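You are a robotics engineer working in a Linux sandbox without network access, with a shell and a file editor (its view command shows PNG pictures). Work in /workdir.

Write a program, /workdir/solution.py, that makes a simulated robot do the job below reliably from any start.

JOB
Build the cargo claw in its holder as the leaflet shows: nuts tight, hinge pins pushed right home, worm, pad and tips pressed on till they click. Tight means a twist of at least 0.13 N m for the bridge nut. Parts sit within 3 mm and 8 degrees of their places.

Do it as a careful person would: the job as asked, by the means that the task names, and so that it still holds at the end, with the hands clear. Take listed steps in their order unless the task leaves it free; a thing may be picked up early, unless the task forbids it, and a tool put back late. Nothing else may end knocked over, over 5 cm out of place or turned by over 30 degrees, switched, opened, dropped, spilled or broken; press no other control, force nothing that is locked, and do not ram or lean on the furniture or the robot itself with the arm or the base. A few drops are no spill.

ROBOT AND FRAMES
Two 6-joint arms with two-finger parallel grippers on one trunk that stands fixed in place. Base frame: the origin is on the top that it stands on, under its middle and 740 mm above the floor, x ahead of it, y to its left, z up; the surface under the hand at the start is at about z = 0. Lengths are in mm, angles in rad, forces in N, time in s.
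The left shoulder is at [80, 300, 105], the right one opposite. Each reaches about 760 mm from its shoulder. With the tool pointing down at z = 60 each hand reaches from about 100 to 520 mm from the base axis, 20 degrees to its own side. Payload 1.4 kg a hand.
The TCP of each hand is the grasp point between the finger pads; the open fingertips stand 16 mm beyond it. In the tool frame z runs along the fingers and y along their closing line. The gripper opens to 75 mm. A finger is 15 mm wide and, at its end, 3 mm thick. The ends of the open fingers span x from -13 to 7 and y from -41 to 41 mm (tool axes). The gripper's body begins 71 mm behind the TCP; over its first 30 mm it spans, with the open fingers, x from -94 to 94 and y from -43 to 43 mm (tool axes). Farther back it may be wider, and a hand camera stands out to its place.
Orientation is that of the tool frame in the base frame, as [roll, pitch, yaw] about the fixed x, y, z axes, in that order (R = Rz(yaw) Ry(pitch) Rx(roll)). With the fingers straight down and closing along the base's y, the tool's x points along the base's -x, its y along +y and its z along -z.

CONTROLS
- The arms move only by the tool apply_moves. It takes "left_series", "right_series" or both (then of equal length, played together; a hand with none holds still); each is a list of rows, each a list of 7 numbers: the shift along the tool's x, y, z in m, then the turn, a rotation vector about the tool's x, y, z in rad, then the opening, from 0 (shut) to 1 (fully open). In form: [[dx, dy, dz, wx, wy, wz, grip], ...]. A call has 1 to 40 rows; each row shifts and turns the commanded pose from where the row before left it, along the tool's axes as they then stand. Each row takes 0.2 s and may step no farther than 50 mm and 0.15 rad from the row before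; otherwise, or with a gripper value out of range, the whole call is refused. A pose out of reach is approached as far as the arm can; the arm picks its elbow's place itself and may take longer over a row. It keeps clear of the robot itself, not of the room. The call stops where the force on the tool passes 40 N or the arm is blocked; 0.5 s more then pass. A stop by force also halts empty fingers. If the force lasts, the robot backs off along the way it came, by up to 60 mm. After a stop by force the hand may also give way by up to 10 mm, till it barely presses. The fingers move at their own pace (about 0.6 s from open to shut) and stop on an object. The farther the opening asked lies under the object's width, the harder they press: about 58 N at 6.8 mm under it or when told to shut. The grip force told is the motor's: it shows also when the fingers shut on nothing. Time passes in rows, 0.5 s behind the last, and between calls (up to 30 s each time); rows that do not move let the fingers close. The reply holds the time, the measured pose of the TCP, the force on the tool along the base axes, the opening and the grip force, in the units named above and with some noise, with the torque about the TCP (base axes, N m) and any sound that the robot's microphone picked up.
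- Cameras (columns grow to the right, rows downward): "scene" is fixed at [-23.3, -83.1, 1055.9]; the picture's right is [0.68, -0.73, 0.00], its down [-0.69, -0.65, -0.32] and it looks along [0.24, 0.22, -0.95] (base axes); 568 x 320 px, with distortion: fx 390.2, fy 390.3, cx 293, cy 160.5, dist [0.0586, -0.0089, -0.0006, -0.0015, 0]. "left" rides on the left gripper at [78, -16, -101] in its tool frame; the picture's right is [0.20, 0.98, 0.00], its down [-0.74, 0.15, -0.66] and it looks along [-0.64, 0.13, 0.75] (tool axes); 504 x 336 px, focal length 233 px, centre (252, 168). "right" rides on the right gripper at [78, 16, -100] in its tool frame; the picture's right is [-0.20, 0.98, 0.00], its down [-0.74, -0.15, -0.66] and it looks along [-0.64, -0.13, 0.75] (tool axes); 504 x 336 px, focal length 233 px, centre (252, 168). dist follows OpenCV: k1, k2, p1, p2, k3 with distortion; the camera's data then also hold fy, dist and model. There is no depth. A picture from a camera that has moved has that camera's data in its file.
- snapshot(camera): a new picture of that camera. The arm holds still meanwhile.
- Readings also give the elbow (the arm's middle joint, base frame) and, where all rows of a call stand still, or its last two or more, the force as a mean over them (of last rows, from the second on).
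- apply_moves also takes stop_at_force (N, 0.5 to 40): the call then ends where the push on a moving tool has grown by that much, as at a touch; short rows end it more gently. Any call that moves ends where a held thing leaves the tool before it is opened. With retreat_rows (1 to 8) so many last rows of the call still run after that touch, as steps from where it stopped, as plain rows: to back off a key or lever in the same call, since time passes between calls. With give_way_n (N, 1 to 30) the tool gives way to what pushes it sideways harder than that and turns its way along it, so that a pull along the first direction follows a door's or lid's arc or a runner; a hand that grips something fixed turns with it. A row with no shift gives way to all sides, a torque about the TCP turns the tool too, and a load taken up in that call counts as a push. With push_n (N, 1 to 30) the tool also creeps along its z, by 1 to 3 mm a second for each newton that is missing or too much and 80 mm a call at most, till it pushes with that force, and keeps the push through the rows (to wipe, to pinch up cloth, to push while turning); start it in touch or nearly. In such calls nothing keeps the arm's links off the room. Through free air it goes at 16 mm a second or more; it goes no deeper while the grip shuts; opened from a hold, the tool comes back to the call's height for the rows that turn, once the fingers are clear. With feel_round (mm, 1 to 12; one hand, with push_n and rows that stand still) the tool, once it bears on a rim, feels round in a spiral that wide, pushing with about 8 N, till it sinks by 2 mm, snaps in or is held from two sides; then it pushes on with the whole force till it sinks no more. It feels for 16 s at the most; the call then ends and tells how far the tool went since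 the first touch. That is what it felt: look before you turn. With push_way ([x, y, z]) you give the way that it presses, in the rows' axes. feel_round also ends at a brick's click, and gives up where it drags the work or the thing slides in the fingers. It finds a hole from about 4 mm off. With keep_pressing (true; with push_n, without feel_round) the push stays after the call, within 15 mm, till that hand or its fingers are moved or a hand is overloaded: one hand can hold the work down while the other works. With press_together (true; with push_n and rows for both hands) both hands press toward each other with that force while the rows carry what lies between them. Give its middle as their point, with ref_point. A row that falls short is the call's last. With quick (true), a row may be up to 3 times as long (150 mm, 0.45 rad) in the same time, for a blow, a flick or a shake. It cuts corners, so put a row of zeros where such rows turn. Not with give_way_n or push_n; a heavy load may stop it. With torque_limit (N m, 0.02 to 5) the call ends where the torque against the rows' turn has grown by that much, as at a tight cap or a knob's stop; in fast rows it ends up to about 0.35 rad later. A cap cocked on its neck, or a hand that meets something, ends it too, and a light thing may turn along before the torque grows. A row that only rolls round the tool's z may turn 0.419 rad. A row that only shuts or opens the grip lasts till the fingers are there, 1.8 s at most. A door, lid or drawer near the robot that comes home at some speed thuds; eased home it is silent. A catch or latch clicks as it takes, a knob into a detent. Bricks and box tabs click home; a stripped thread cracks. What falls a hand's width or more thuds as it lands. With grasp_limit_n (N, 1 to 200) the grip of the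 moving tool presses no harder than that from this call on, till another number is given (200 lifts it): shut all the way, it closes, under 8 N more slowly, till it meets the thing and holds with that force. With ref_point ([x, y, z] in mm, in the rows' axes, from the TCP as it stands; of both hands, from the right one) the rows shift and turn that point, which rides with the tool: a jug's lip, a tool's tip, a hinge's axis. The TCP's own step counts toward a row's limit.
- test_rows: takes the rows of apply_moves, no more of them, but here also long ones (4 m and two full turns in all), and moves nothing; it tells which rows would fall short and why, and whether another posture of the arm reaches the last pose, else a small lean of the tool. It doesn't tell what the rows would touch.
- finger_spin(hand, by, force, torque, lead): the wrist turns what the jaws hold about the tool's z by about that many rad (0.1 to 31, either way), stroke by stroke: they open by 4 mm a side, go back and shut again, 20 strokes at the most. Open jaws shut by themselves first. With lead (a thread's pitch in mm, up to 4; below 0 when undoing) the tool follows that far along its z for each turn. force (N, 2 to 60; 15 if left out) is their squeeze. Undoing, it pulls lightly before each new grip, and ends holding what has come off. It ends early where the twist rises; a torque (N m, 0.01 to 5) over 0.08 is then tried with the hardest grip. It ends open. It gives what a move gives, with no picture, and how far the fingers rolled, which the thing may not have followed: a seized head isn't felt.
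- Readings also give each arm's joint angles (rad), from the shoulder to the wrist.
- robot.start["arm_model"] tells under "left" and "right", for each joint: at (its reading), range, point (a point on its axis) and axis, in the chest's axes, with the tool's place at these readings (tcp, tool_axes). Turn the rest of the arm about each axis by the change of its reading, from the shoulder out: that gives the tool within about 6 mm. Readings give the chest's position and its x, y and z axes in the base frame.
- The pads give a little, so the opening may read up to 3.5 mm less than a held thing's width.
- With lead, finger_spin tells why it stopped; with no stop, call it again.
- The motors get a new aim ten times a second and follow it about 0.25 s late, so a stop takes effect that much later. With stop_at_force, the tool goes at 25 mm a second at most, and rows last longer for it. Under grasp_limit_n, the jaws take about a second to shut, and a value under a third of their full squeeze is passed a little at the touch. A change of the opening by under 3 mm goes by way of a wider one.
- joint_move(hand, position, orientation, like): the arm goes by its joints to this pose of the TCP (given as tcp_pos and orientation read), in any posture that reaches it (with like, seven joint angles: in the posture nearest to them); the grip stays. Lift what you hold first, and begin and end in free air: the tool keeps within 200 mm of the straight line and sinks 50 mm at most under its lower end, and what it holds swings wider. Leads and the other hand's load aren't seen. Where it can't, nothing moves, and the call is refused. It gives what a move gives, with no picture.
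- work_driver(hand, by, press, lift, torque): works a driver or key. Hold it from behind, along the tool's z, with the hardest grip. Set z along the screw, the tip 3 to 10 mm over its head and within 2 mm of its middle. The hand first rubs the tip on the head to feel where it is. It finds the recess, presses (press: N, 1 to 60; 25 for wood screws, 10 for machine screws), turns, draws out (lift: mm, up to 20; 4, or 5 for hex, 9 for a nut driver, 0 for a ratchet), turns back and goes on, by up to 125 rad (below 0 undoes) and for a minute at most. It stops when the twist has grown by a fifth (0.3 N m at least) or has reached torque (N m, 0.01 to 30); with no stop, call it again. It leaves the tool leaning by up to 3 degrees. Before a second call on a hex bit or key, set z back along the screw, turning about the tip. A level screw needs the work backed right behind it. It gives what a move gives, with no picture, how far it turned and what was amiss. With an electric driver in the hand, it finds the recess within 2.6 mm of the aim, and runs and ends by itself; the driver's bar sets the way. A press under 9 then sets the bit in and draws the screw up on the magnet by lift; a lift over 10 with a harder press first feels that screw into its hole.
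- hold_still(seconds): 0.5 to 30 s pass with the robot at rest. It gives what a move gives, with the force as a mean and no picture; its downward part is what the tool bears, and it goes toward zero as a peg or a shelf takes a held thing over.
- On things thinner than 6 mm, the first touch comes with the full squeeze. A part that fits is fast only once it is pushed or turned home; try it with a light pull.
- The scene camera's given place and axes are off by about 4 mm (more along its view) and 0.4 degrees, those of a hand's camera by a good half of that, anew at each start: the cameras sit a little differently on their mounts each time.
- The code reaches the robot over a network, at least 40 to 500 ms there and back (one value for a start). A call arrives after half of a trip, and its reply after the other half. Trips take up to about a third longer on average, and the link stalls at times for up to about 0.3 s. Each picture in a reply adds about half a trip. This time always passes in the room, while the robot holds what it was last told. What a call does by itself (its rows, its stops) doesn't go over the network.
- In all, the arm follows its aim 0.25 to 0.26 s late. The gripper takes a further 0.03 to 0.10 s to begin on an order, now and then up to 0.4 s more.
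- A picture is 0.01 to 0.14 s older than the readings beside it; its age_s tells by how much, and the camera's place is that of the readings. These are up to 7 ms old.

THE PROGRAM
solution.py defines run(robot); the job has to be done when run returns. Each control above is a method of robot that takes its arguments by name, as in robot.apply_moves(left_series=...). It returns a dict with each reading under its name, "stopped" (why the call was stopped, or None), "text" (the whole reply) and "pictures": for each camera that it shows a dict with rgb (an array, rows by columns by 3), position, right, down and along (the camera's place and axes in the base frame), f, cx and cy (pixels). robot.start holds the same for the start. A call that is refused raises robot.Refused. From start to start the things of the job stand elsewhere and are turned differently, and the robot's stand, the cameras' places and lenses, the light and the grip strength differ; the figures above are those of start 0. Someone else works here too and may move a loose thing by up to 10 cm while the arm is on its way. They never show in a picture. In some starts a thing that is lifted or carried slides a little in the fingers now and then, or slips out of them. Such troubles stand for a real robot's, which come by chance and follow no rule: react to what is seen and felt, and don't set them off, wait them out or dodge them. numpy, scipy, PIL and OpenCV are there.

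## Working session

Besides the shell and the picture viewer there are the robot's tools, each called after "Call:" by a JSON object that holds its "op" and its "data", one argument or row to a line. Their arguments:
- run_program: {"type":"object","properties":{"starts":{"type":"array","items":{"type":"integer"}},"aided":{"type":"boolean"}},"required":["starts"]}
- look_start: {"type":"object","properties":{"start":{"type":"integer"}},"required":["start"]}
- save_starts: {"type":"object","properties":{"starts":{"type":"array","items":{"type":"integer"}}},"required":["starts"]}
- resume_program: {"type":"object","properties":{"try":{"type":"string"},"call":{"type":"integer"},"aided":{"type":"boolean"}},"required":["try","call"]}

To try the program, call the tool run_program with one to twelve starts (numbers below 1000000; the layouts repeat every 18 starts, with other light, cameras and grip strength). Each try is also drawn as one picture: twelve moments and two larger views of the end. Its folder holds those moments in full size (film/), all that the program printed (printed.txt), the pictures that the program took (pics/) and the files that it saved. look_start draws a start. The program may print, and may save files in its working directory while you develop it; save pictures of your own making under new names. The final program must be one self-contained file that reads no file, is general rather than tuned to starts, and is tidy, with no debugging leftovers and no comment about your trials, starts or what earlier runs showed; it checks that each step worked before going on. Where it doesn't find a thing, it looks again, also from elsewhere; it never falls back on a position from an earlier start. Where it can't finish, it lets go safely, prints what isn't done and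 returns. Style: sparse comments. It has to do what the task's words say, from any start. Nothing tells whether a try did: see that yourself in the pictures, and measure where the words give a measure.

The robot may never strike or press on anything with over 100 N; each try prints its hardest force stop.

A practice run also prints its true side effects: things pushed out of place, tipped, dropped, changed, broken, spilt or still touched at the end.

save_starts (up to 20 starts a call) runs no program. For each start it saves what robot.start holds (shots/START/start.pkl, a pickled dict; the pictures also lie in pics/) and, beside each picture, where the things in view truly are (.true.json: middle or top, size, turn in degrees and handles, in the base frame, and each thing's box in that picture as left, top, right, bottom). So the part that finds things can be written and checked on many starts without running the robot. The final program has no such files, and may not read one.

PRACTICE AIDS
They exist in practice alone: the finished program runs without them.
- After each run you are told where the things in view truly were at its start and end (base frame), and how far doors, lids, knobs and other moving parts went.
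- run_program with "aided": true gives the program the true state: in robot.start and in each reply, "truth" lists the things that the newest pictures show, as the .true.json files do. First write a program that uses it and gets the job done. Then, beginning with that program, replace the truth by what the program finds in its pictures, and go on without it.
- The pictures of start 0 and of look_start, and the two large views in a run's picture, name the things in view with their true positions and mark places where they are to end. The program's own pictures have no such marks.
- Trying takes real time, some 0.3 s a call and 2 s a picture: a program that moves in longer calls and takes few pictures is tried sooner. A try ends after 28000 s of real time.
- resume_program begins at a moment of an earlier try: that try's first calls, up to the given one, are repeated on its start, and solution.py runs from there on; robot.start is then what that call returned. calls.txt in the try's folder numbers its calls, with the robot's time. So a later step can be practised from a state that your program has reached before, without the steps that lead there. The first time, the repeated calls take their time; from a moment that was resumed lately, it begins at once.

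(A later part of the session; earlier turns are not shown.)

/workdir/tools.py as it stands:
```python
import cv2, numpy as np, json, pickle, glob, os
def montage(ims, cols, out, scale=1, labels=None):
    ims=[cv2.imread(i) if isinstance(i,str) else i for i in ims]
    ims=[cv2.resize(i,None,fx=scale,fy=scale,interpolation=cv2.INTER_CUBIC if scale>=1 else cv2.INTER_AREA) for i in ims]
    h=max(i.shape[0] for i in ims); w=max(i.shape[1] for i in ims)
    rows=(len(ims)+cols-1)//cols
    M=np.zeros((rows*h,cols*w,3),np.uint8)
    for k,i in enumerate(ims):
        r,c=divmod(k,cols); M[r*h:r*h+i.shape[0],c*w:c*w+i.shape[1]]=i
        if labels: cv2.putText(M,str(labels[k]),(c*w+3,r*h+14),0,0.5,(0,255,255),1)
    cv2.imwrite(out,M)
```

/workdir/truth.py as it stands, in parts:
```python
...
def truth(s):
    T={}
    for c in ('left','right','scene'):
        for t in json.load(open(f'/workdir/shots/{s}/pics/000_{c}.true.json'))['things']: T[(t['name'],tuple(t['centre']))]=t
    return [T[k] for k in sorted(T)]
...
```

```bash
cd /workdir && cat src/d_arm.py
```

```text
# ---------------------------------------------------------------- the arms

class Setback(Exception):
    """A step went wrong in a way that a fresh look and another try may mend."""


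class Belief:
    """Mean and covariance of all the small unknowns: the arms' errors and the poses of things."""

    def __init__(self):
        self.x, self.P = np.zeros(0), np.zeros((0, 0))

    def add(self, mean, sd):
        first = len(self.x)
        self.x = np.r_[self.x, np.ones(6) * mean]
        self.P = np.pad(self.P, (0, 6))
        self.P[first:, first:] = np.diag((np.ones(6) * sd) ** 2)
        return slice(first, first + 6)

    def reset(self, block, cov):
        self.x[block] = self.P[block] = self.P[:, block] = 0
        self.P[block, block] = cov

    def fade(self, block, keep, sd):
        self.x[block] *= keep
        self.P[block] *= keep
        self.P[:, block] *= keep
        self.P[block, block] += np.diag(sd ** 2) * (1 - keep ** 2)

    def absorb(self, H, before, change, after):
        """Takes in that H @ x has moved by change and its covariance has shrunk from before to after."""
        K = np.linalg.solve(before, H @ self.P).T
        self.x += K @ change
        self.P -= K @ (before - after) @ K.T
        self.P = (self.P + self.P.T) / 2


class Linkage:
    """An arm's kinematics. Its angles are heading, shoulder, elbow, wrist pitch, wrist tilt and roll."""

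    def __init__(self, model, chest):
        real = [i for i, (low, high) in enumerate(model["range"]) if high > low]
        at, span, P, A = (np.array(model[k], float)[real] for k in ("at", "range", "point", "axis"))
        P += chest
        tool = frame(Rotation.from_matrix(np.array(model["tool_axes"]).T).as_matrix(), np.add(model["tcp"], chest))
        wrist = P[5] + unit(A[5]) * ((P[4] - P[5]) @ unit(A[5]))
        ahead = np.cross(A[1], UP)
        self.base = P[0] * [1, 1, 0]
        plane = (np.array([P[1], P[2], P[3], wrist]) - self.base) @ np.array([ahead, UP]).T
        self.shoulder, self.lengths = plane[0], norm(np.diff(plane, axis=0), axis=1)
        self.wrist = apply(inv(tool), wrist)
        now = self.solve(tool)
        signs = np.sign((self.chain(now)[2] * A).sum(1))
        self.limits = np.sort(now[:, None] + signs[:, None] * (span - at[:, None]))

    def chain(self, q):
        """The tool's pose, and a point and the axis of each joint."""
        H, pitch = rot(UP * q[0]), np.cumsum(q[1:4])
        steps = np.c_[np.sin(pitch), np.cos(pitch)] * self.lengths[:, None]
        P = self.base + np.cumsum(np.vstack([self.shoulder, steps]), axis=0) @ np.array([H[:, 0], UP])
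        M = H @ rot([0, pitch[2], 0])
        R = M @ rot([q[4], 0, 0]) @ rot(UP * q[5])
        axes = np.array([UP, H[:, 1], H[:, 1], H[:, 1], M[:, 0], R[:, 2]])
        return frame(R, P[3] - R @ self.wrist), np.vstack([self.base, P, P[3]]), axes

    def pose(self, q):
        return self.chain(q)[0]

    def solve(self, T):
        """Angles for one or many tool poses; nan where the arm is too short."""
        R = T[..., :3, :3]
        W = T[..., :3, 3] + R @ self.wrist - self.base
        heading = np.arctan2(W[..., 1], W[..., 0])
        c, s = np.cos(heading)[..., None], np.sin(heading)[..., None]
        ahead, side = c * R[..., 0, :] + s * R[..., 1, :], c * R[..., 1, :] - s * R[..., 0, :]
        pitch = np.arctan2(ahead[..., 2], R[..., 2, 2]) % (2 * np.pi)
        r = np.hypot(W[..., 0], W[..., 1]) - self.shoulder[0] - self.lengths[2] * np.sin(pitch)
        z = W[..., 2] - self.shoulder[1] - self.lengths[2] * np.cos(pitch)
        a, b = self.lengths[:2]
        bend = (r * r + z * z - a * a - b * b) / (2 * a * b)
        elbow = np.arccos(np.where(abs(bend) < 1, bend, np.nan))
        shoulder = np.arctan2(r, z) - np.arctan2(b * np.sin(elbow), a + b * np.cos(elbow))
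        return np.stack([heading, shoulder, elbow, pitch - shoulder - elbow, -np.arcsin(np.clip(side[..., 2], -1, 1)),
                         np.arctan2(side[..., 0], side[..., 1])], -1)

    def room(self, q):
        """How far the angles keep from the joints' ends."""
        return np.nan_to_num(np.minimum(q - self.limits[:, 0], self.limits[:, 1] - q).min(-1), nan=-1)

    @staticmethod
    def load(q):
        """Rough torques of the arm's own weight, in N m."""
        upper, fore, hand = np.moveaxis(np.sin(np.cumsum(q[..., 1:4], axis=-1)), -1, 0)
        wrist = hand * (1.0 + 0.5 * np.cos(q[..., 4]))
        tilt = 0.5 * np.sin(q[..., 4]) * np.cos(q[..., 1:4].sum(-1))
        return np.stack([0 * tilt, 8.6 * upper + 5.2 * fore + wrist, 5.2 * fore + wrist, wrist, tilt, 0 * tilt], -1)


def camera_pose(data):
    axes = np.array([data["right"], data["down"], data["along"]]).T
    return frame(Rotation.from_matrix(axes).as_matrix(), data["position"])


class Arm:
    """One arm: where it truly is, and how to move it in spite of its soft, sticky joints."""

    DRIFT = np.array([1.5, 1.5, 2, 3, 3, 3]) / 1000
    WIDEST = 75.0

    def __init__(self, robot, name, belief):
        self.robot, self.name, self.belief = robot, name, belief
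        self.link = Linkage(robot.start["arm_model"][name], np.array(robot.start["chest position"], float))
        self.offset = belief.add(np.array([0, 0, 10, 14, 0, 0]) / 1000, np.array([25, 12, 15, 30, 32, 30]) / 1000)
        self.play = belief.add(np.array([-3, -1, -0.5, -1.5, -2, -3]) / 1000, np.array([1, 0.7, 0.7, 1.5, 1.5, 2]) / 1000)
        self.sag = belief.add(np.array([0, 0.3, 0, 6, 14, 0]) / 1000, np.array([0, 0.7, 0.9, 2, 4, 0]) / 1000)
        self.drift = belief.add(0, self.DRIFT)
        self.stand = belief.add(0, np.array([2, 2, 1.5, 0.005, 0.005, 0.001]))
        self.mount = belief.add(0, np.array([1.8, 1.8, 3, 0.005, 0.005, 0.005]))
        self.way, self.q, self.held = np.zeros(6), None, None
        self.lag = np.array([[5, 18, 21, 17, 14, 16], [6, 19, 15, 16, 14, 16]]) / 1000
        self.read(robot.start)
        self.aim, self.opening = self.q.copy(), self.width
        self.lens = inv(self.link.pose(self.q)) @ camera_pose(robot.start["pictures"][name])

    def read(self, reply):
        get = lambda key: np.array(reply[f"{self.name}_{key}"], float)
        self.note(frame(Rotation.from_euler("xyz", get("orientation")).as_matrix(), get("tcp_pos")))
        self.width, self.force, self.moment = float(get("grip_width")), get("contact_force"), get("moment")
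        self.squeeze, self.text = float(get("finger_force")), reply["text"]

    def note(self, T):
        q = self.link.solve(T)
        if self.q is not None:
            self.way = np.clip(self.way + (q - self.q) * (abs(q - self.q) > 0.001) / 0.003, -1, 1)
            self.belief.fade(self.drift, np.exp(-norm(q - self.q) / 0.5), self.DRIFT)
        self.q = q

    def bend(self, q):
        x = self.belief.x
        return x[self.offset] + x[self.drift] + x[self.play] * self.way + x[self.sag] * self.link.load(q)

    def footing(self):
        return shift(*self.link.base) @ twist(self.belief.x[self.stand]) @ shift(*-self.link.base)

    def tool(self, q=None):
        q = self.q if q is None else q
        return self.footing() @ self.link.pose(q + self.bend(q))

    def joints_for(self, T):
        """The readings at which the tool truly has the pose, or the poses, T."""
        q = self.link.solve(inv(self.footing()) @ T)
        return q - self.bend(q)

    def lens_pose(self):
        return self.lens @ twist(self.belief.x[self.mount])

    def place(self):
        """The tool's pose, and its world twist per change of the belief."""
        T, P, A = self.link.chain(self.q + self.bend(self.q))
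        J, G = np.vstack([np.cross(P, A).T, A.T]), np.zeros((6, len(self.belief.x)))
        G[:, self.offset] = G[:, self.drift] = J
        G[:, self.play], G[:, self.sag] = J * self.way, J * self.link.load(self.q)
        G[:, self.stand] = adjoint(shift(*self.link.base))
        return self.footing() @ T, G

    def camera(self):
        T, G = self.place()
        C = T @ self.lens_pose()
        G[:, self.mount] = adjoint(C)
        return C, G

    def jacobian(self, point):
        """Shift of a point that rides with the tool, and turn of the tool, per turn of each joint."""
        _, P, A = self.link.chain(self.q + self.bend(self.q))
        return np.vstack([np.cross(A, apply(inv(self.footing()), point) - P).T, A.T])

    def snapshot(self):
        data = self.robot.snapshot(camera=self.name)["pictures"][self.name]
        self.note(camera_pose(data) @ inv(self.lens))
        return Picture(data)

    def rows(self, aims, opening):
        poses = [self.link.pose(q) for q in [self.aim, *aims]]
        steps = [untwist(inv(a) @ b) for a, b in zip(poses, poses[1:])]
        return [[*(s[:3] / 1000).tolist(), *s[3:].tolist(), float(np.clip(opening / self.WIDEST, 0, 1))] for s in steps]

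    def spaced(self, aims):
        """The aims, with more between them where a row would be too long."""
        out = []
        for a, b in zip([self.aim, *aims], aims):
            step = untwist(inv(self.link.pose(a)) @ self.link.pose(b))
            n = int(max(norm(step[:3]) / 44, norm(step[3:]) / 0.135)) + 1
            out += [a + (b - a) * k / n for k in range(1, n + 1)]
        return out

    def send(self, aims, opening=None, **options):
        """Plays commanded angles as rows. Tells whether all of them ran."""
        self.opening = self.opening if opening is None else opening
        aims = self.spaced(aims)
        for first in range(0, len(aims), 40):
            part = aims[first:first + 40]
            reply = self.robot.apply_moves(**{self.name + "_series": self.rows(part, self.opening)}, **options)
            self.read(reply)
            self.aim = part[-1]
            if reply["stopped"] or "out of reach" in reply["text"]:
                self.aim = self.q.copy()
                return False
        return True

    def lead(self, change):
        """How far the aim must run ahead for the joints to move by change."""
        return np.where(change > 0, self.lag[1], self.lag[0]) * np.tanh(change / 0.002)

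    def within_limits(self, q):
        return np.clip(q, self.link.limits[:, 0] + 0.004, self.link.limits[:, 1] - 0.004)

    def resample(self, path, speed):
        """Angles along a path from here, one a row, at about speed mm/s and easing out."""
        dense = [self.q]
        for q in path:
            n = int(abs(q - dense[-1]).max() / 0.04) + 1
            dense += list(dense[-1] + (q - dense[-1]) * np.arange(1, n + 1)[:, None] / n)
        poses = [self.link.pose(q) for q in dense]
        steps = [untwist(inv(a) @ b) for a, b in zip(poses, poses[1:])]
        time = np.cumsum([0] + [max(norm(s[:3]) / speed, norm(s[3:]) / min(0.62, speed / 150)) + 1e-6 for s in steps])
        n = int(time[-1] / 0.2 + 0.8) + 1
        pace = np.minimum(np.minimum(np.arange(1, n + 1), np.arange(n, 0, -1)) / 1.7, 1)
        at = np.cumsum(pace) / pace.sum() * time[-1]
        return np.array([np.interp(at, time, joint) for joint in np.transpose(dense)]).T

    def follow(self, path, speed=190, opening=None, rest=1, **options):
        """Moves through a list of angles, as they will be read."""
        path, start = self.resample(path, speed), self.q
        change = np.diff(np.vstack([start, path]), axis=0)
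        aims = list(self.within_limits(path + self.lead(change)))
        if not self.send(aims + aims[-1:] * rest, opening, **options):
            return False
        went = (abs(change[-1]) > 0.004) & (abs(path[-1] - start) > 0.03) & (abs(change[-1]) < 0.03) & (rest > 0)
        for j in np.flatnonzero(went):
            k = int(change[-1, j] > 0)
            self.lag[k, j] += 0.15 * np.clip(abs(self.aim[j] - self.q[j]) - self.lag[k, j], -0.008, 0.008)
        return True

    def line(self, goal, start=None):
        """Angles along a straight line to a true tool pose."""
        start = self.tool() if start is None else start
        step = untwist(inv(start) @ goal)
        n = int(norm(step[:3]) / 15 + norm(step[3:]) / 0.1) + 1
        return self.joints_for(np.array([start @ twist(step * k / n) for k in range(1, n + 1)]))

    def wait(self, rows=1, opening=None):
        return self.send([self.aim] * rows, opening)

    def nudge(self, goal, point, tight):
        """One correction toward a tool pose, by the joints that will do it most exactly.

        tight holds the errors that count as one unit: a 3 x 3 weighting for the point (in tool axes)
        and an angle for the turn. Returns the error in such units before the correction."""
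        T = self.tool()
        at = apply(T, point)
        weight = np.zeros((6, 6))
        weight[:3, :3], weight[3:, 3:] = tight[0], np.eye(3) / rad(tight[1])
        error = weight @ np.r_[apply(goal, point) - at, rotvec(goal[:3, :3] @ T[:3, :3].T)]
        if norm(error) < 1:
            return norm(error)
        J, best = weight @ self.jacobian(at), (np.inf, None)
        scatter = (J * J).sum(0) * (np.array([1.0, 3.5, 3.5, 1.8, 1.8, 2.5]) / 1000) ** 2
        for chosen in itertools.product((0, 1), repeat=6):
            part = J * chosen
            change = np.linalg.solve(part.T @ part + np.eye(6), part.T @ error)
            cost = norm(error - J @ change) ** 2 + 0.6 * scatter @ chosen
            if any(chosen) and cost < best[0] and self.link.room(self.q + change) > 0.005:
                best = cost, change
        if best[1] is None or not self.send([self.within_limits(self.q + best[1] + self.lead(4 * best[1]))] * 2):
            raise Setback("the arm cannot get there")
        return norm(error)

    def settle(self, goal, point=(0, 0, 0), mm=0.5, slack=2.0, way=UP, deg=1.5, tries=6):
        """Trims the tool to within mm across way, slack along it, and deg. Tells whether it got there."""
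        along = np.outer(way, way)
        tight = (np.eye(3) - along) / mm + along / slack, deg
        return any(self.nudge(goal, point, tight) < 1 for _ in range(tries))
```

```bash
cd /workdir && cat src/e_parts.py src/f_world.py lib.py solution.py
```

```text
# ---------------------------------------------------------------- what the things look like

STUD, HINGE = 26.92, (46.02, 0, 63.6)
CLEVISES = [turn_z(45 + 90 * k) for k in range(4)]


def holder_solids():
    solids = [(box(-80, 80, -80, 80, 0, 10, 8.6), "plate"), (box(-51.55, 51.55, -51.55, 51.55, 10, 14.65, 4), "grey"),
              (box(-10.66, 10.66, -13.76, -10.91, 14.65, 34.65), "grey"),
              (box(-10.66, 10.66, 31.39, 33.17, 14.65, 34.65), "grey")]
    for s in (-1, 1):
        solids += [(rod(5.12, 14.65, 77, s * STUD), "post"),
                   (lathe((2.64, 77), (2.64, 96.65), (1.64, 98.65), x=s * STUD), "bright"),
                   (box(s * 10.66, s * 13.68, -13.76, 33.17, 14.65, 34.65), "grey")]
    cheek = [(32.97, 14.65), (58.77, 14.65), (58.77, 70.8), (55.92, 73.65), (35.82, 73.65), (32.97, 70.8)]
    for k, clevis in enumerate(CLEVISES):
        solids += placed(turn_z(90 * k), [(box(52.75, 61.31, -15.24, 15.24, 10, 19.3), "black")])
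        solids += placed(clevis, [
            (slab(cheek, 6.19, 12.85), "grey"), (slab(cheek, -12.85, -6.19), "grey"),
            (box(32.97, 58.77, -6.19, 6.19, 14.65, 51.6), "grey"), (box(56.9, 58.77, -6.19, 6.19, 51.6, 57.5), "grey"),
            (box(32.97, 35.7, -6.19, 6.19, 51.6, 57.5), "grey"),
            (slab(circle(5.08, HINGE[0], HINGE[2]), -12.9, -12), "brass"),
            (slab(circle(2.26, HINGE[0], HINGE[2]), -12.95, -12), "hole")])
    return solids


def servo_solids():
    body = [(box(-10, 10, -10.2, 30.4, z0, z1), m)
            for z0, z1, m in ((0, 9.1, "black"), (9.1, 26.5, "purple"), (26.5, 37, "black"))]
    flanges = [(box(-9.3, 9.3, y0, y1, 26.8, 28.8), "black") for y0, y1 in ((-17.6, -10.2), (30.4, 37.8))]
    return body + flanges + [(lathe((2.8, 37), (2.8, 43), (1.8, 44)), "brass")]


def bridge_solids():
    solids = [(rod(11.6, 0, 11.5), "blue"), (lathe((3.4, 11.5), (3.4, 17), (2.4, 18)), "steel"),
              (box(-STUD, STUD, -3.5, 3.5, 0, 11.1), "blue")]
    for x in (-STUD, STUD):
        solids += [(rod(6.45, 0, 11.3, x), "blue"), (rod(2.4, 10, 11.35, x), "hole")]
    return solids


def jaw_solids(side):
    """One jaw, with its pad at y = 0."""
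    layers = [(rect(back, front, side * inner, side * outer), z) for z, back, front, inner, outer in (
        (14, -3.74, 5.95, -0.24, 2.62), (8, -11.36, 5.41, 0.06, 4.05), (0, -19.78, 5.47, 0.46, 5.46),
        (-11.92, -30.6, 5.57, 1.06, 7.45), (-49.72, -62, 5.86, 2.95, 23), (-70, -94, 5.9, 3, 23))]
    return [(loft(a, b), "jaw") for a, b in zip(layers, layers[1:])]


HOLDER = Shape(holder_solids())
JAWS = {side: Shape(jaw_solids(side)) for side in (-1, 1)}
PALM = Shape([(box(-90, 14, -43, 43, -100, -56), "jaw")])
# ---------------------------------------------------------------- where the things are

class Thing:
    """A shape with an uncertain pose on the table, on another thing or in a hand."""

    def __init__(self, belief, name, shape, T, cov):
        self.belief, self.name, self.shape = belief, name, shape
        self.block = belief.add(0, 0)
        self.middle = (shape.V.min(0) + shape.V.max(0)) / 2
        self.radius = norm(shape.V - self.middle, axis=1).max()
        self.put(None, T, cov)

    def put(self, parent, T, cov):
        self.parent, self.origin = parent, T
        self.belief.reset(self.block, cov)

    def local(self):
        return self.origin @ twist(self.belief.x[self.block])

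    def place(self):
        """The pose, and its world twist per change of the belief."""
        W, G = self.parent.place() if self.parent else (np.eye(4), np.zeros((6, len(self.belief.x))))
        W = W @ self.local()
        G[:, self.block] = adjoint(W)
        return W, G

    def pose(self):
        if self.parent is None:
            return self.local()
        return (self.parent.tool() if isinstance(self.parent, Arm) else self.parent.pose()) @ self.local()


class View:
    """A fresh picture of a hand camera, in which things can be measured."""

    def __init__(self, arm, things, pic=None):
        self.arm, self.things, self.belief = arm, things, arm.belief
        self.pic = pic or arm.snapshot()

    def hand(self):
        T = inv(self.arm.lens_pose())
        return [(PALM, T)] + [(JAWS[s], T @ shift(0, s * self.arm.width / 2)) for s in JAWS]

    def others(self, thing, T):
        """The hand, and the things that lie before or behind the one at T."""
        eye, items = inv(self.arm.camera()[0]), self.hand()
        P = apply(T, thing.middle)
        for other in self.things:
            if other is not thing:
                U = eye @ other.pose()
                Q = apply(U, other.middle)
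                if rad(angle(P, Q)) < 1.2 * (thing.radius / norm(P) + other.radius / norm(Q)) + 0.05:
                    items.append((other.shape, U))
        return items

    def blur(self, thing, T):
        """Covariance of what a model's flaws make of a fitted pose; depth is the least sure."""
        P = apply(T, thing.middle)
        along, scale = T[:3, :3].T @ unit(P), norm(P) / self.pic.f
        cov = spread(0.15 * scale + 0.03, np.degrees(0.2 * scale / thing.radius))
        cov[:3, :3] += np.outer(along, along) * (0.12 * scale * norm(P) / thing.radius) ** 2
        A = adjoint(shift(*thing.middle))
        return A @ cov @ A.T

    def fit(self, thing):
        """Fits a thing about where it is believed to be."""
        (C, eye), (W, G) = self.arm.camera(), thing.place()
        H, T = adjoint(inv(W)) @ (G - eye), inv(C) @ W
        cov, P = H @ self.belief.P @ H.T + self.blur(thing, T), apply(T, thing.middle)
        J = (np.eye(3) - np.outer(unit(P), unit(P))) @ T[:3, :3] @ np.c_[np.eye(3), -skew(thing.middle)]
        reach = 3 * np.sqrt(np.linalg.eigvalsh(J @ cov @ J.T)[-1]) * self.pic.f / max(P[2], 30)
        step = float(np.clip(thing.radius * self.pic.f / norm(P) / 25, 1.3, 3))
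        if reach > 5:
            fit = search_fit(self.pic, thing.shape, T, cov, self.others(thing, T), min(reach, 60), step=step)
        else:
            fit = Fit(self.pic, thing.shape, T, cov, self.others(thing, T), step=step)
        fit.H, fit.before, fit.change = H, cov, untwist(inv(T) @ fit.T)
        return fit

    def take(self, fit):
        self.belief.absorb(fit.H, fit.before, fit.change, fit.cov)

    def measure(self, thing, score=0.42, surprise=6.0):
        """Fits a thing and, if the fit is good, learns from it."""
        fit = self.fit(thing)
        good = fit.score > score and fit.count > 15 and fit.surprise < surprise
        if good:
            self.take(fit)
        return good, fit

    def measure_jaws(self):
        """Learns from the sight of the jaws' blades how the camera sits on the hand."""
        blades = Shape([s for side in JAWS for s in placed(shift(0, side * self.arm.width / 2), JAWS[side].solids[:4])])
        T, H = inv(self.arm.lens_pose()), np.zeros((6, len(self.belief.x)))
        H[:, self.arm.mount] = -adjoint(inv(T))
        cov = H @ self.belief.P @ H.T + spread(0.15, 0.1)
        fit = search_fit(self.pic, blades, T, cov, [(PALM, T)], 14)
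        if fit.score > 0.45 and fit.surprise < 6:
            self.belief.absorb(H, cov, untwist(inv(T) @ fit.T), fit.cov)
        return fit
import glob,os,sys,pickle,time
sys.path.insert(0,'/workdir')
for _f in sorted(glob.glob('/workdir/src/*.py')): exec(compile(open(_f).read(),_f,'exec'))
from tools import montage
np.set_printoptions(precision=2,suppress=True,linewidth=170)
def draw(pic,lines,k=3,win=None,gam=0.7):
    im=pic.rgb[:,:,::-1]
    if win is None: win=(0,0,504,336)
    x0,y0,w,h=win
    M=np.array([[k,0,-k*x0+(k-1)/2],[0,k,-k*y0+(k-1)/2]],float)
    o=cv2.warpAffine(im,M,(int(w*k),int(h*k)),flags=cv2.INTER_CUBIC); o=(255*np.clip(o/230.,0,1)**gam).astype(np.uint8)
    for uv,c in lines:
        for i,p in enumerate(uv):
            q=M@[p[0],p[1],1]
            if abs(q).max()>1e4: continue
            cc=c if isinstance(c,tuple) else ((0,200,0) if c[i]>0.3 else (0,0,255))
            cv2.circle(o,(int(q[0]*8),int(q[1]*8)),8,cc,-1,cv2.LINE_AA,3)
    return o
def fituv(f): return (f.line.pic.project(apply(f.T,f.line.X)),f.w)
class Fake:
    def __init__(s,n): s.start=pickle.load(open(f'/workdir/shots/{n}/start.pkl','rb'))
DOWN=np.diag([-1,1,-1.])
def lean(a,t,p=(0,0,0),roll=0): return frame((turn_z(a)@turn_y(-t)@turn_z(roll))[:3,:3]@DOWN,p)
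def which(robot):
    p=robot.start['pictures']['scene']['position']
    return int(np.argmin([np.linalg.norm(pickle.load(open(f'/workdir/shots/{s}/start.pkl','rb'))['pictures']['scene']['position']-p) for s in range(18)]))
def notes(t): return [l for l in t.split('\n') if l.strip() and not any(l.startswith(k) for k in ('clock','left_','right_','chest')) and 'allow a turn' not in l]
LOG=open('log.txt','w') if 'runs' in os.getcwd() else sys.stdout
def log(*a): print(*a,file=LOG,flush=True)
import sys; sys.path.insert(0,'/workdir')
from lib import *
def run(robot):
    s=which(robot); hy=pickle.load(open('/workdir/holders.pkl','rb'))[s][1]; B=Belief(); rng=np.random.default_rng(s); pics=[]
    L,R=Arm(robot,'left',B),Arm(robot,'right',B); hold=Thing(B,'holder',HOLDER,shift(325,hy,0),spread([15,15,0.01],[0.01,0.01,2]))
    def go(A,T,**k):
        q=A.joints_for(T)
        if A.link.room(q)<0.02: log('unreachable',T[:3,3],q); return False
        return A.follow([q],**k)
    def look(A,tag):
        v=View(A,[hold]); pics.append(dict(tag=tag,h=A.name,pic=dict(rgb=v.pic.rgb,f=v.pic.f,cx=252,cy=168),q=A.q.copy(),C=A.camera()[0],other=(R if A is L else L).tool(),ow=(R if A is L else L).width,w=A.width)); return v
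    for A in (L,R):
        A.follow(A.line(lean(0,20,A.tool()[:3,3]+[0,0,80]))); go(A,lean(0,20,[280,A.link.base[1],230]))
        for w in (75,35,12): A.wait(1,w); log(look(A,'jaw').measure_jaws().score)
        az=np.degrees(np.arctan2(hy-A.link.base[1],270))
        for roll,t,d,z in ((0,15,90,180),(70,5,70,160),(-70,5,70,160),(0,25,30,170)):
            T=lean(az,t,[325,hy,z],roll); T=moved(T,unit(T[:3,0]*[1,1,0])*d)
            if go(A,T,rest=2): g,f=look(A,'holder').measure(hold); log(g,f.score,f.surprise,f.change)
        go(A,lean(0,20,[280,A.link.base[1],230]))
    A=R; P0=np.array([235,-320,0.])
    for k in range(10):
        T=lean(rng.uniform(-30,30),rng.uniform(0,25),P0+[rng.uniform(0,120),rng.uniform(-80,80),rng.uniform(90,120)],0)@turn_z(0)
        T=lean(rng.uniform(-70,70),rng.uniform(0,20),T[:3,3])
        if not go(A,moved(T,[0,0,25])): continue
        A.follow(A.line(T),speed=60); log('goal',k,(A.lag*1000).round().tolist())
        for it in range(6):
            E=A.tool(); e=np.r_[T[:3,3]-E[:3,3],np.degrees(rotvec(T[:3,:3]@E[:3,:3].T))]; q=A.q.copy(); 
            al=np.outer(UP,UP); n=A.nudge(T,(0,0,0),((np.eye(3)-al)/0.4+al/2,1.5)); log('  ',e,'%.1f'%n,((A.aim-q)*1000).round(),((A.q-q)*1000).round())
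            if n<1: break
        for it in range(2):
            time.sleep(0.5); A.wait(1); log('   rest',T[:3,3]-A.tool()[:3,3])
    T=lean(0,0,P0+[0,0,40]); go(A,moved(T,[0,0,40]),opening=0); A.follow(A.line(moved(T,[0,0,-20])),speed=40); A.settle(moved(T,[0,0,-20]))
    def show(tag): log(tag,A.tool()[:3,3],'e',((A.aim-A.q)*1000).round(),'F',A.force,A.moment,notes(A.text))
    show('start'); a0=A.aim.copy(); q0=A.q.copy()
    for d in (20,40,60,80,100,120):
        ok=A.send([a0+[0,d/1000,0,0,0,0]]*3); show('j2+%d'%d)
        if not ok or A.force[2]>25: break
    A.follow(A.line(moved(T,[0,0,-20])),speed=40); A.settle(moved(T,[0,0,-20])); c0=A.link.pose(A.aim); show('again')
    for d in (8,16,24,32,40,50):
        ok=A.send([A.link.solve(moved(c0,[0,0,-d]))]*3); show('z-%d'%d)
        if not ok or A.force[2]>25: break
    for mode in (dict(stop_at_force=6),dict(push_n=15),dict(push_n=8,feel_round=3)):
        A.follow(A.line(moved(T,[0,0,20])),speed=60); A.follow(A.line(moved(T,[0,0,-20])),speed=40); show('before')
        rows=[[0,0,0.004,0,0,0,0]]*10 if 'stop_at_force' in mode else [[0,0,0,0,0,0,0]]*15
        r=robot.apply_moves(right_series=rows,**mode); A.read(r); show(str(mode)+str(r['stopped'])+' t%.1f'%r['clock']); A.aim=A.q.copy()
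        A.wait(3); show('zero rows'); A.follow(A.line(moved(T,[0,0,40])),speed=60); show('lifted'); A.follow(A.line(moved(T,[0,0,20])),speed=60); show('down')
        C=A.link.pose(A.q); t=time.time()
        r=robot.joint_move(hand='right',position=C[:3,3].tolist(),orientation=Rotation.from_matrix(C[:3,:3]).as_euler('xyz').tolist()); A.aim=A.q.copy(); A.read(r); show('joint_move t%.1f'%r['clock'])
    go(A,moved(T,[0,0,100]),opening=12); go(R,lean(0,20,[280,-300,230]))
    go(R,lean(60,40,[240,-130,300])); L.wait(1,12)
    for roll in (0,-45,-90,-115,45,90,115):
        if go(L,lean(-55,25,[290,30,215],roll)) : look(R,'mutual')
    pickle.dump(pics,open('pics.pkl','wb'))
```

```bash
cd /workdir && ls; cat truth.py mp.py core.py d6.py tools.py; ls shots shots/0 start0 start0/pics runs
```

```text
__pycache__
ba0.py
cal2.pkl
cal3.pkl
calib1.py
calib2.py
calib3.py
calib3b.py
calib4.py
calib5.py
core.py
crop1.py
d6.py
dev.py
findh.py
fv.pkl
geo.py
h0.pkl
h1.pkl
h2.pkl
holders.pkl
jaw.pkl
kin.py
lib.py
mh.py
mj.py
mp.py
parts.pkl
pics
runs
shots
solution.py
src
start0
t1.py
t2.py
t3.py
t4.py
tools.py
tri.py
truth.py
v
import json,pickle,numpy as np
HY=pickle.load(open('/workdir/holders.pkl','rb'))
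def truth(s):
    T={}
    for c in ('left','right','scene'):
        for t in json.load(open(f'/workdir/shots/{s}/pics/000_{c}.true.json'))['things']: T[(t['name'],tuple(t['centre']))]=t
    return [T[k] for k in sorted(T)]
SH={'bearing bridge':'bridge','bridge nut':'nut','bronze bush':'bush','claw servo':'servo','hinge pin':'pin','palm pad':'pad','rubber tip':'tip','toothed finger':'finger','worm gear':'worm'}
from core import *
import mj
def G(p): return type('o',(),p)
def lathe(*rz,x=0,y=0): return loft(*[(circle(r,x,y),z) for r,z in rz])
def servo(p):
    g=G(p); b=lambda z0,z1,m:(box(-g.w,g.w,g.y0,g.y1,z0,z1),m)
    return [b(0,g.a,'black'),b(g.a,g.b,'purple'),b(g.b,g.h,'black'),(box(-g.fw,g.fw,g.y0-g.fl,g.y0,g.f0,g.f1),'black'),(box(-g.fw,g.fw,g.y1,g.y1+g.fl,g.f0,g.f1),'black'),(lathe((g.r,g.h),(g.r,g.t-1),(g.r-1,g.t)),'brass')]
def worm(p):
    g=G(p); return [(lathe((g.r0,0),(g.r,g.a),(g.r,g.b),(g.r1,g.h)),'cream'),(lathe((g.s,g.h),(g.s,g.t-1.5),(g.s-1,g.t)),'steel')]
def bush(p):
    g=G(p); return [(rod(g.r,0,g.h),'brass'),(rod(g.i,g.h-1,g.h+0.05),'hole')]
def bridge(p):
    g=G(p); S=[(rod(g.r,0,g.h),'blue'),(lathe((g.s,g.h),(g.s,g.t-1),(g.s-1,g.t)),'steel'),(box(-g.e,g.e,-g.w,g.w,g.z0,g.z1),'blue')]
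    for s in (-1,1): S+=[(rod(g.er,0,g.eh,s*g.e),'blue'),(rod(g.i,g.eh-1,g.eh+0.05,s*g.e),'hole')]
    return S
def nut(p):
    g=G(p); return [(rod(g.r,g.a,g.h-0.1),'mirror'),(rod(g.r,g.h-0.1,g.h),'bright'),(rod(g.i,g.h-1,g.h+0.05),'hole')]
def pad(p):
    g=G(p); return [(lathe((g.r,0),(g.r,g.a),(g.r1,g.h)),'black')]
def tip(p):
    g=G(p); q=lambda w:rect(-w,w,-w,w); return [(loft((q(g.w),0),(q(g.w),g.a),(q(g.w1),g.h)),'red')]
def pin(p):
    g=G(p); q=lambda w:rect(-w,w,-w,w)
    return placed(turn_y(90),[(loft((q(g.w-g.c),-g.l),(q(g.w),g.c-g.l),(q(g.w),0)),'orange'),(lathe((g.r,0),(g.r,47-g.l-g.n),(g.r1,47-g.l)),'steel')])
PP=dict(servo=dict(w=10,y0=-10.2,y1=30.4,a=8,b=25,h=39,fw=9.5,fl=7,f0=28,f1=30.5,r=3,t=44),worm=dict(r0=10.5,r=11.3,a=2,b=19,r1=10,h=22,s=3,t=32),bush=dict(r=8,h=10,i=3.6),
 bridge=dict(r=11.5,h=11,s=3,t=18,e=27,w=3.5,z0=0,z1=9,er=6.5,eh=11,i=2.9),nut=dict(r=8.5,a=4,h=14,i=2.5),pad=dict(r=11,a=12,r1=8.5,h=16),tip=dict(w=7.5,a=16,w1=5.5,h=20),pin=dict(w=6,c=1,l=24,r=2.3,n=3,r1=1))
FIX=dict(servo=('t','w','y0'),worm=('t',),bush=('h','r'),bridge=('e',),nut=('h','r'),pad=('h','r'),tip=('w','h'),pin=('w',))
if __name__=='__main__':
    from d6 import *
    PJ,JT=pickle.load(open('jaw.pkl','rb')); J75=Shape(mj.jaws(PJ,75)+mj.BODY.solids)
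    pose=dict(servo=shift(158,52,0)@turn_z(-138-90)@shift(0,-10.1),worm=shift(206,-102),bush=shift(269,33),bridge=shift(124,-173)@turn_z(113),nut=shift(323,-150),pad=shift(247,-314),tip=shift(324,-55)@turn_z(103),pin=shift(229,324,6)@turn_z(-14))
    ims=[]; out={}
    for n in PP:
        b=globals()[n]; sh=Shape(b(PP[n])); obs=[]
        for l in [l for h in L6 for l in L6[h] if l['tag']==n]:
            pic=Picture(l['pic']); C=camtrue(l); oth=[(J75,inv(camT(l['pic']))@l['T'])]; best=None
            for W in [pose[n]]+([pose[n]@shift(0,10.1)@turn_z(180)@shift(0,-10.1)] if n=='servo' else [shift(284,-24)@turn_z(68)] if n=='tip' else [shift(265,-74)] if n=='nut' else []):
                T0=inv(C)@W; cov=spread([8,8,3],[1.5,1.5,3 if n in('servo','bridge','tip','pin') else 0.01]); f=search_fit(pic,sh,T0,cov,oth,reach=35,step=1.5)
                if best is None or f.score*min(1,f.count/60)>best[0].score*min(1,best[0].count/60): best=(f,T0)
            f,T0=best; print(round(f.score,2),f.count,end=' | ')
            if f.score>0.3 and f.count>25: obs.append(dict(pic=pic,T=f.T,T0=T0,cov=cov,others=oth))
        print(n); out[n]=refine(b,PP[n],obs,FIX[n],iters=6,psig=1.0)
        for o in obs[:1]+obs[-2:]:
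            P=apply(o['T'],Shape(b(out[n])).V.mean(0)); uv=o['pic'].project(P); w=(90 if n in('servo','bridge','pin') else 45)*233/P[2]
            ims.append(draw(o['pic'],[fituv(o['fit'])],250/w,(uv[0]-w/2,uv[1]-w/2,w,w))[::-1,::-1])
    pickle.dump(out,open('parts.pkl','wb')); montage(ims,6,'v/a.png')
import glob,os,sys,pickle,time
for _f in ('a_math','b_solid','c_fit'): exec(compile(open(f'/workdir/src/{_f}.py').read(),f'/workdir/src/{_f}.py','exec'))
from tools import montage
np.set_printoptions(precision=2,suppress=True,linewidth=170)
def camT(p):
    return frame(Rotation.from_matrix(np.array([p['right'],p['down'],p['along']]).T).as_matrix(),p['position'])
def draw(pic,lines,k=3,win=None,gam=0.7):
    "lines: list of (uv, colour or weights)"
    im=pic.rgb[:,:,::-1]
    if win is None: win=(0,0,504,336)
    x0,y0,w,h=win
    M=np.array([[k,0,-k*x0+(k-1)/2],[0,k,-k*y0+(k-1)/2]],float)
    o=cv2.warpAffine(im,M,(int(w*k),int(h*k)),flags=cv2.INTER_CUBIC); o=(255*np.clip(o/230.,0,1)**gam).astype(np.uint8)
    for uv,c in lines:
        for i,p in enumerate(uv):
            q=M@[p[0],p[1],1]
            cc=c if isinstance(c,tuple) else ((0,200,0) if c[i]>0.3 else (0,0,255))
            cv2.circle(o,(int(q[0]*8),int(q[1]*8)),8,cc,-1,cv2.LINE_AA,3)
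    return o
def fituv(f): return (f.line.pic.project(apply(f.T,f.line.X)),f.w)
def refine(builder,P,obs,fixed=(),iters=4,psig=3.0,wide=2.0,verbose=True):
    """obs: list of dict(pic,T,T0,cov,others). joint fit of parameters and poses"""
    keys=[k for k in P if k not in fixed]; P=dict(P); P0=dict(P)
    for it in range(iters):
        sh=Shape(builder(P)); dV=[]
        for k in keys:
            Q=dict(P); Q[k]+=0.01; dV.append((np.vstack([V for V,_ in builder(Q)])-sh.V)/0.01)
        dV=np.array(dV); A=np.eye(len(keys))/psig**2; b=np.array([(P0[k]-P[k]) for k in keys])/psig**2; sc=[]
        for o in obs:
            f=Fit(o['pic'],sh,o['T0'],o['cov'],o.get('others',()),o['T'],(wide if it<iters-2 else 1.2,))
            o['T']=f.T; o['fit']=f; l=f.line; sc.append(f.score)
            if f.count<6: continue
            r,w,J=l.match(f.T,wide*0.7 if it<iters-2 else 0.8)
            e=sh.ends[l.edge]; dX=dV[:,e[:,0]]*(1-l.t)[None,:,None]+dV[:,e[:,1]]*l.t[None,:,None]
            K=np.einsum('knj,nj->nk',dX,J[:,:3]); pr=inv(o['cov'])
            Hjj=J.T@(J*w[:,None])+pr; Hjk=J.T@(K*w[:,None]); gj=J.T@(w*r)-pr@untwist(inv(o['T0'])@f.T)
            A+=K.T@(K*w[:,None])-Hjk.T@np.linalg.solve(Hjj,Hjk); b+=K.T@(w*r)-Hjk.T@np.linalg.solve(Hjj,gj)
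        d=np.linalg.solve(A,b)
        for k,x in zip(keys,d): P[k]+=x
    sd=np.sqrt(np.diag(inv(A)))
    if verbose: print('score',np.mean(sc).round(3),', '.join('%s=%.2f'%(k,P[k])+('?' if s>0.25 else '') for k,s in zip(keys,sd)))
    return P
from core import *
import mj
from kin import Kin
L6={h:pickle.load(open(f'runs/006_start0/{h}.pkl','rb')) for h in ('left','right')}
TR=dict(pad=(247,-314,8,-115),tip=(324,-55,10,103),nut=(323,-150,7,-178),worm=(206,-102,16,67),bridge=(124,-173,9,23),pin=(229,324,6,-104),servo=(158,52,22,-138),bush=(269,33,5,-163),finger=(349,268,61,-13))
def camtrue(l):
    C=camT(l['pic']); b=np.array([60,300 if l['h']=='left' else -300,0]); v=unit((C[:3,3]-b)*[1,1,0]); c=b+v*170+[0,0,250]
    return shift(*c)@frame(rot(rad(4.5)*np.cross(UP,v)))@shift(*-c)@C
if __name__=='__main__':
    ims=[];lab=[]
    for h in L6:
        for i,l in enumerate(L6[h]):
            if l['tag'] not in sys.argv[1].split(','): continue
            pic=Picture(l['pic']); P=apply(inv(camtrue(l)),TR[l['tag']][:3]); uv=pic.project(P); w=int(float(sys.argv[2])*233/P[2])
            ims.append(draw(pic,[],380/w,(uv[0]-w/2,uv[1]-w/2,w,w))[::-1,::-1]); lab.append(f"{l['tag']}{i}")
    montage(ims,4,'v/a.png',1,lab)
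import cv2, numpy as np, json, pickle, glob, os
def montage(ims, cols, out, scale=1, labels=None):
    ims=[cv2.imread(i) if isinstance(i,str) else i for i in ims]
    ims=[cv2.resize(i,None,fx=scale,fy=scale,interpolation=cv2.INTER_CUBIC if scale>=1 else cv2.INTER_AREA) for i in ims]
    h=max(i.shape[0] for i in ims); w=max(i.shape[1] for i in ims)
    rows=(len(ims)+cols-1)//cols
    M=np.zeros((rows*h,cols*w,3),np.uint8)
    for k,i in enumerate(ims):
        r,c=divmod(k,cols); M[r*h:r*h+i.shape[0],c*w:c*w+i.shape[1]]=i
        if labels: cv2.putText(M,str(labels[k]),(c*w+3,r*h+14),0,0.5,(0,255,255),1)
    cv2.imwrite(out,M)
runs:
002_start5
003_start0
004_start0
005_start0
006_start0
007_start12
007_start13
007_start15
007_start2
007_start5
007_start9
008_start12
008_start9

shots:
0
1
10
11
12
13
14
15
16
17
2
3
4
5
6
7
8
9

shots/0:
pics
start.pkl

start0:
pics

start0/pics:
000_left.json
000_left.png
000_right.json
000_right.png
000_scene.json
000_scene.png
```

View /workdir/start0/pics/000_scene.png

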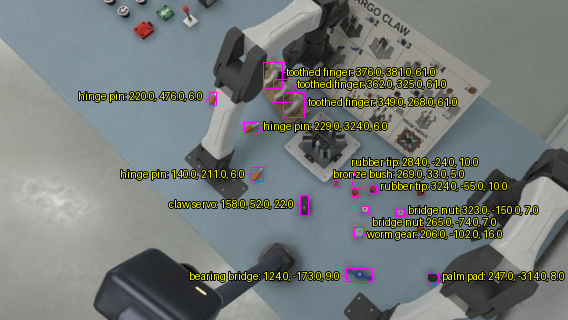

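```bash
cd /workdir && ls -lt v | head -30; python3 -c "
from truth import *
for t in truth(0): print(t)
"; ls runs/006_start0 runs/006_start0/pics | head -100; cat runs/006_start0/printed.txt | tail -40
```

```text
total 3056
-rw-r--r-- 1 agent agent  970654 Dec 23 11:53 a.png
-rw-r--r-- 1 agent agent  617821 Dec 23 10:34 b.png
-rw-r--r-- 1 agent agent 1539991 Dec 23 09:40 c.png
{'name': 'bearing bridge', 'centre': [124.0, -173.0, 9.0], 'size': [23.0, 67.0, 18.0], 'yaw': 23.0, 'tilt': 0, 'foot_top_z': [0.0, 18.0], 'box': [346, 268, 372, 281]}
{'name': 'bridge nut', 'centre': [265.0, -74.0, 7.0], 'size': [17.0, 17.0, 14.0], 'yaw': 100.0, 'tilt': 0, 'foot_top_z': [0.0, 14.0], 'box': [361, 206, 368, 213]}
{'name': 'bridge nut', 'centre': [323.0, -150.0, 7.0], 'size': [17.0, 17.0, 14.0], 'yaw': -178.0, 'tilt': 0, 'foot_top_z': [0.0, 14.0], 'box': [396, 209, 404, 216]}
{'name': 'bronze bush', 'centre': [269.0, 33.0, 5.0], 'size': [16.0, 16.0, 10.0], 'yaw': -163.0, 'tilt': 0, 'foot_top_z': [0.0, 10.0], 'box': [333, 180, 339, 186]}
{'name': 'claw servo', 'centre': [158.0, 52.0, 22.0], 'size': [55.0, 20.0, 44.0], 'yaw': -138.0, 'tilt': 0, 'foot_top_z': [0.0, 44.0], 'box': [300, 195, 308, 215]}
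{'name': 'hinge pin', 'centre': [140.0, 211.0, 6.0], 'size': [12.0, 12.0, 47.0], 'yaw': -85.0, 'tilt': 90, 'foot_top_z': [0.0, 12.0], 'box': [251, 167, 263, 181]}
{'name': 'hinge pin', 'centre': [220.0, 476.0, 6.0], 'size': [12.0, 12.0, 47.0], 'yaw': -69.0, 'tilt': 90, 'foot_top_z': [0.0, 12.0], 'box': [209, 92, 216, 105]}
{'name': 'hinge pin', 'centre': [229.0, 324.0, 6.0], 'size': [12.0, 12.0, 47.0], 'yaw': -104.0, 'tilt': 90, 'foot_top_z': [0.0, 12.0], 'box': [244, 122, 259, 133]}
{'name': 'palm pad', 'centre': [247.0, -314.0, 8.0], 'size': [22.0, 22.0, 16.0], 'yaw': -115.0, 'tilt': 0, 'foot_top_z': [0.0, 16.0], 'box': [427, 273, 438, 283]}
{'name': 'rubber tip', 'centre': [284.0, -24.0, 10.0], 'size': [15.0, 15.0, 20.0], 'yaw': 68.0, 'tilt': 0, 'foot_top_z': [0.0, 20.0], 'box': [351, 188, 359, 196]}
{'name': 'rubber tip', 'centre': [324.0, -55.0, 10.0], 'size': [15.0, 15.0, 20.0], 'yaw': 103.0, 'tilt': 0, 'foot_top_z': [0.0, 20.0], 'box': [369, 185, 376, 193]}
{'name': 'toothed finger', 'centre': [349.0, 268.0, 61.0], 'size': [62.0, 12.0, 101.0], 'yaw': -13.0, 'tilt': 0, 'foot_top_z': [10.0, 111.0], 'box': [283, 92, 304, 117]}
{'name': 'toothed finger', 'centre': [362.0, 325.0, 61.0], 'size': [62.0, 12.0, 101.0], 'yaw': -13.0, 'tilt': 0, 'foot_top_z': [10.0, 111.0], 'box': [273, 79, 293, 102]}
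{'name': 'toothed finger', 'centre': [376.0, 381.0, 61.0], 'size': [62.0, 12.0, 101.0], 'yaw': -13.0, 'tilt': 0, 'foot_top_z': [10.0, 111.0], 'box': [263, 62, 282, 88]}
{'name': 'toothed finger', 'centre': [389.0, 438.0, 61.0], 'size': [62.0, 12.0, 101.0], 'yaw': -13.0, 'tilt': 0, 'foot_top_z': [10.0, 111.0]}
{'name': 'worm gear', 'centre': [206.0, -102.0, 16.0], 'size': [23.0, 23.0, 32.0], 'yaw': 67.0, 'tilt': 0, 'foot_top_z': [0.0, 32.0], 'box': [354, 227, 363, 237]}
runs/006_start0:
calls.txt
film
film.png
left.pkl
pics
printed.txt
right.pkl
solution.py

runs/006_start0/pics:
000_left.json
000_left.png
000_right.json
000_right.png
000_scene.json
000_scene.png
005_right.json
005_right.png
007_right.json
007_right.png
010_right.json
010_right.png
012_right.json
012_right.png
014_right.json
014_right.png
019_right.json
019_right.png
021_right.json
021_right.png
024_right.json
024_right.png
026_right.json
026_right.png
029_right.json
029_right.png
034_right.json
034_right.png
036_right.json
036_right.png
039_right.json
039_right.png
041_right.json
041_right.png
044_right.json
044_right.png
046_right.json
046_right.png
050_right.json
050_right.png
052_right.json
052_right.png
055_right.json
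055_right.png
057_right.json
057_right.png
060_right.json
060_right.png
064_right.json
064_right.png
066_right.json
066_right.png
068_right.json
068_right.png
071_right.json
071_right.png
080_left.json
080_left.png
082_left.json
082_left.png
085_left.json
085_left.png
087_left.json
087_left.png
092_left.json
092_left.png
094_left.json
094_left.png
099_left.json
099_left.png
101_left.json
101_left.png
104_left.json
104_left.png
106_left.json
106_left.png
108_left.json
108_left.png
111_left.json
111_left.png
117_left.json
117_left.png
119_left.json
119_left.png
124_left.json
124_left.png
126_left.json
126_left.png
128_left.json
   note ["right hand out of reach, approached as far as the arm can: row 8 (row 8: the arm would meet the robot's body; short by 4.0 mm and 0.105 rad)"]
STOP None
   note ["right hand out of reach, approached as far as the arm can: row 1 (row 1: the arm would meet the robot's body; short by 2.0 mm and 0.122 rad)"]
STOP None
   note ["right hand out of reach, approached as far as the arm can: row 1 (row 1: the arm would meet the robot's body; short by 5.0 mm and 0.122 rad)"]
STOP None
unreachable [181.87 -76.65 130.  ] 3.543635166142765e-05 [ 2.12  1.43  1.15  0.19  1.54 -2.51]
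unreachable [181.87 -76.65  70.  ] 3.436951987051248e-05 [ 2.12  1.46  0.93  0.44  1.54 -2.51]
unreachable [ 107.97 -161.03  120.  ] 0.005554567686181208 [ 2.09  1.02  0.83  0.1   1.54 -2.65]
unreachable [ 107.97 -161.03   60.  ] 0.006044350000289391 [ 2.09  1.02  0.59  0.34  1.54 -2.65]
   note ["right hand out of reach, approached as far as the arm can: row 7 (row 7: the arm would meet the robot's body; short by 3.0 mm and 0.105 rad)"]
STOP None
   note ["right hand out of reach, approached as far as the arm can: row 1 (row 1: the arm would meet the robot's body; short by 2.0 mm and 0.122 rad)"]
STOP None
   note ["right hand out of reach, approached as far as the arm can: row 1 (row 1: the arm would meet the robot's body; short by 4.0 mm and 0.122 rad)"]
STOP None
   note ["left hand out of reach, approached as far as the arm can: row 4 (row 4: the arm would meet the robot's body; short by 3.0 mm and 0.122 rad)"]
STOP None
   note ["left hand out of reach, approached as far as the arm can: row 1 (row 1: the arm would meet the robot's body; short by 5.0 mm and 0.122 rad)"]
STOP None
   note ["left hand out of reach, approached as far as the arm can: row 1 (row 1: the arm would meet the robot's body; short by 11.0 mm and 0.0 rad)"]
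STOP None
   note ["left hand out of reach, approached as far as the arm can: row 1 (row 1: the arm would meet the robot's body; short by 6.0 mm and 0.122 rad)"]
STOP None
unreachable [390. 470. 140.] 2.448177454926584e-05 [ 2.08  1.55  1.07 -0.21  1.27 -0.22]
unreachable [395. 490. 110.] 0.008371202811813711 [ 1.99  1.32  0.87 -0.37  1.19 -0.4 ]
unreachable [395. 490.  75.] 0.0003713435079712728 [ 1.94  1.16  0.78 -0.46  1.11 -0.5 ]
unreachable [375. 485.  80.] 0.003281429605641285 [ 1.91  1.49  1.27 -0.05  1.01 -0.1 ]
unreachable [415. 485. 100.] 0.010217567183570553 [ 2.05  1.15  0.6  -0.52  1.29 -0.63]
170.4415988922119
```

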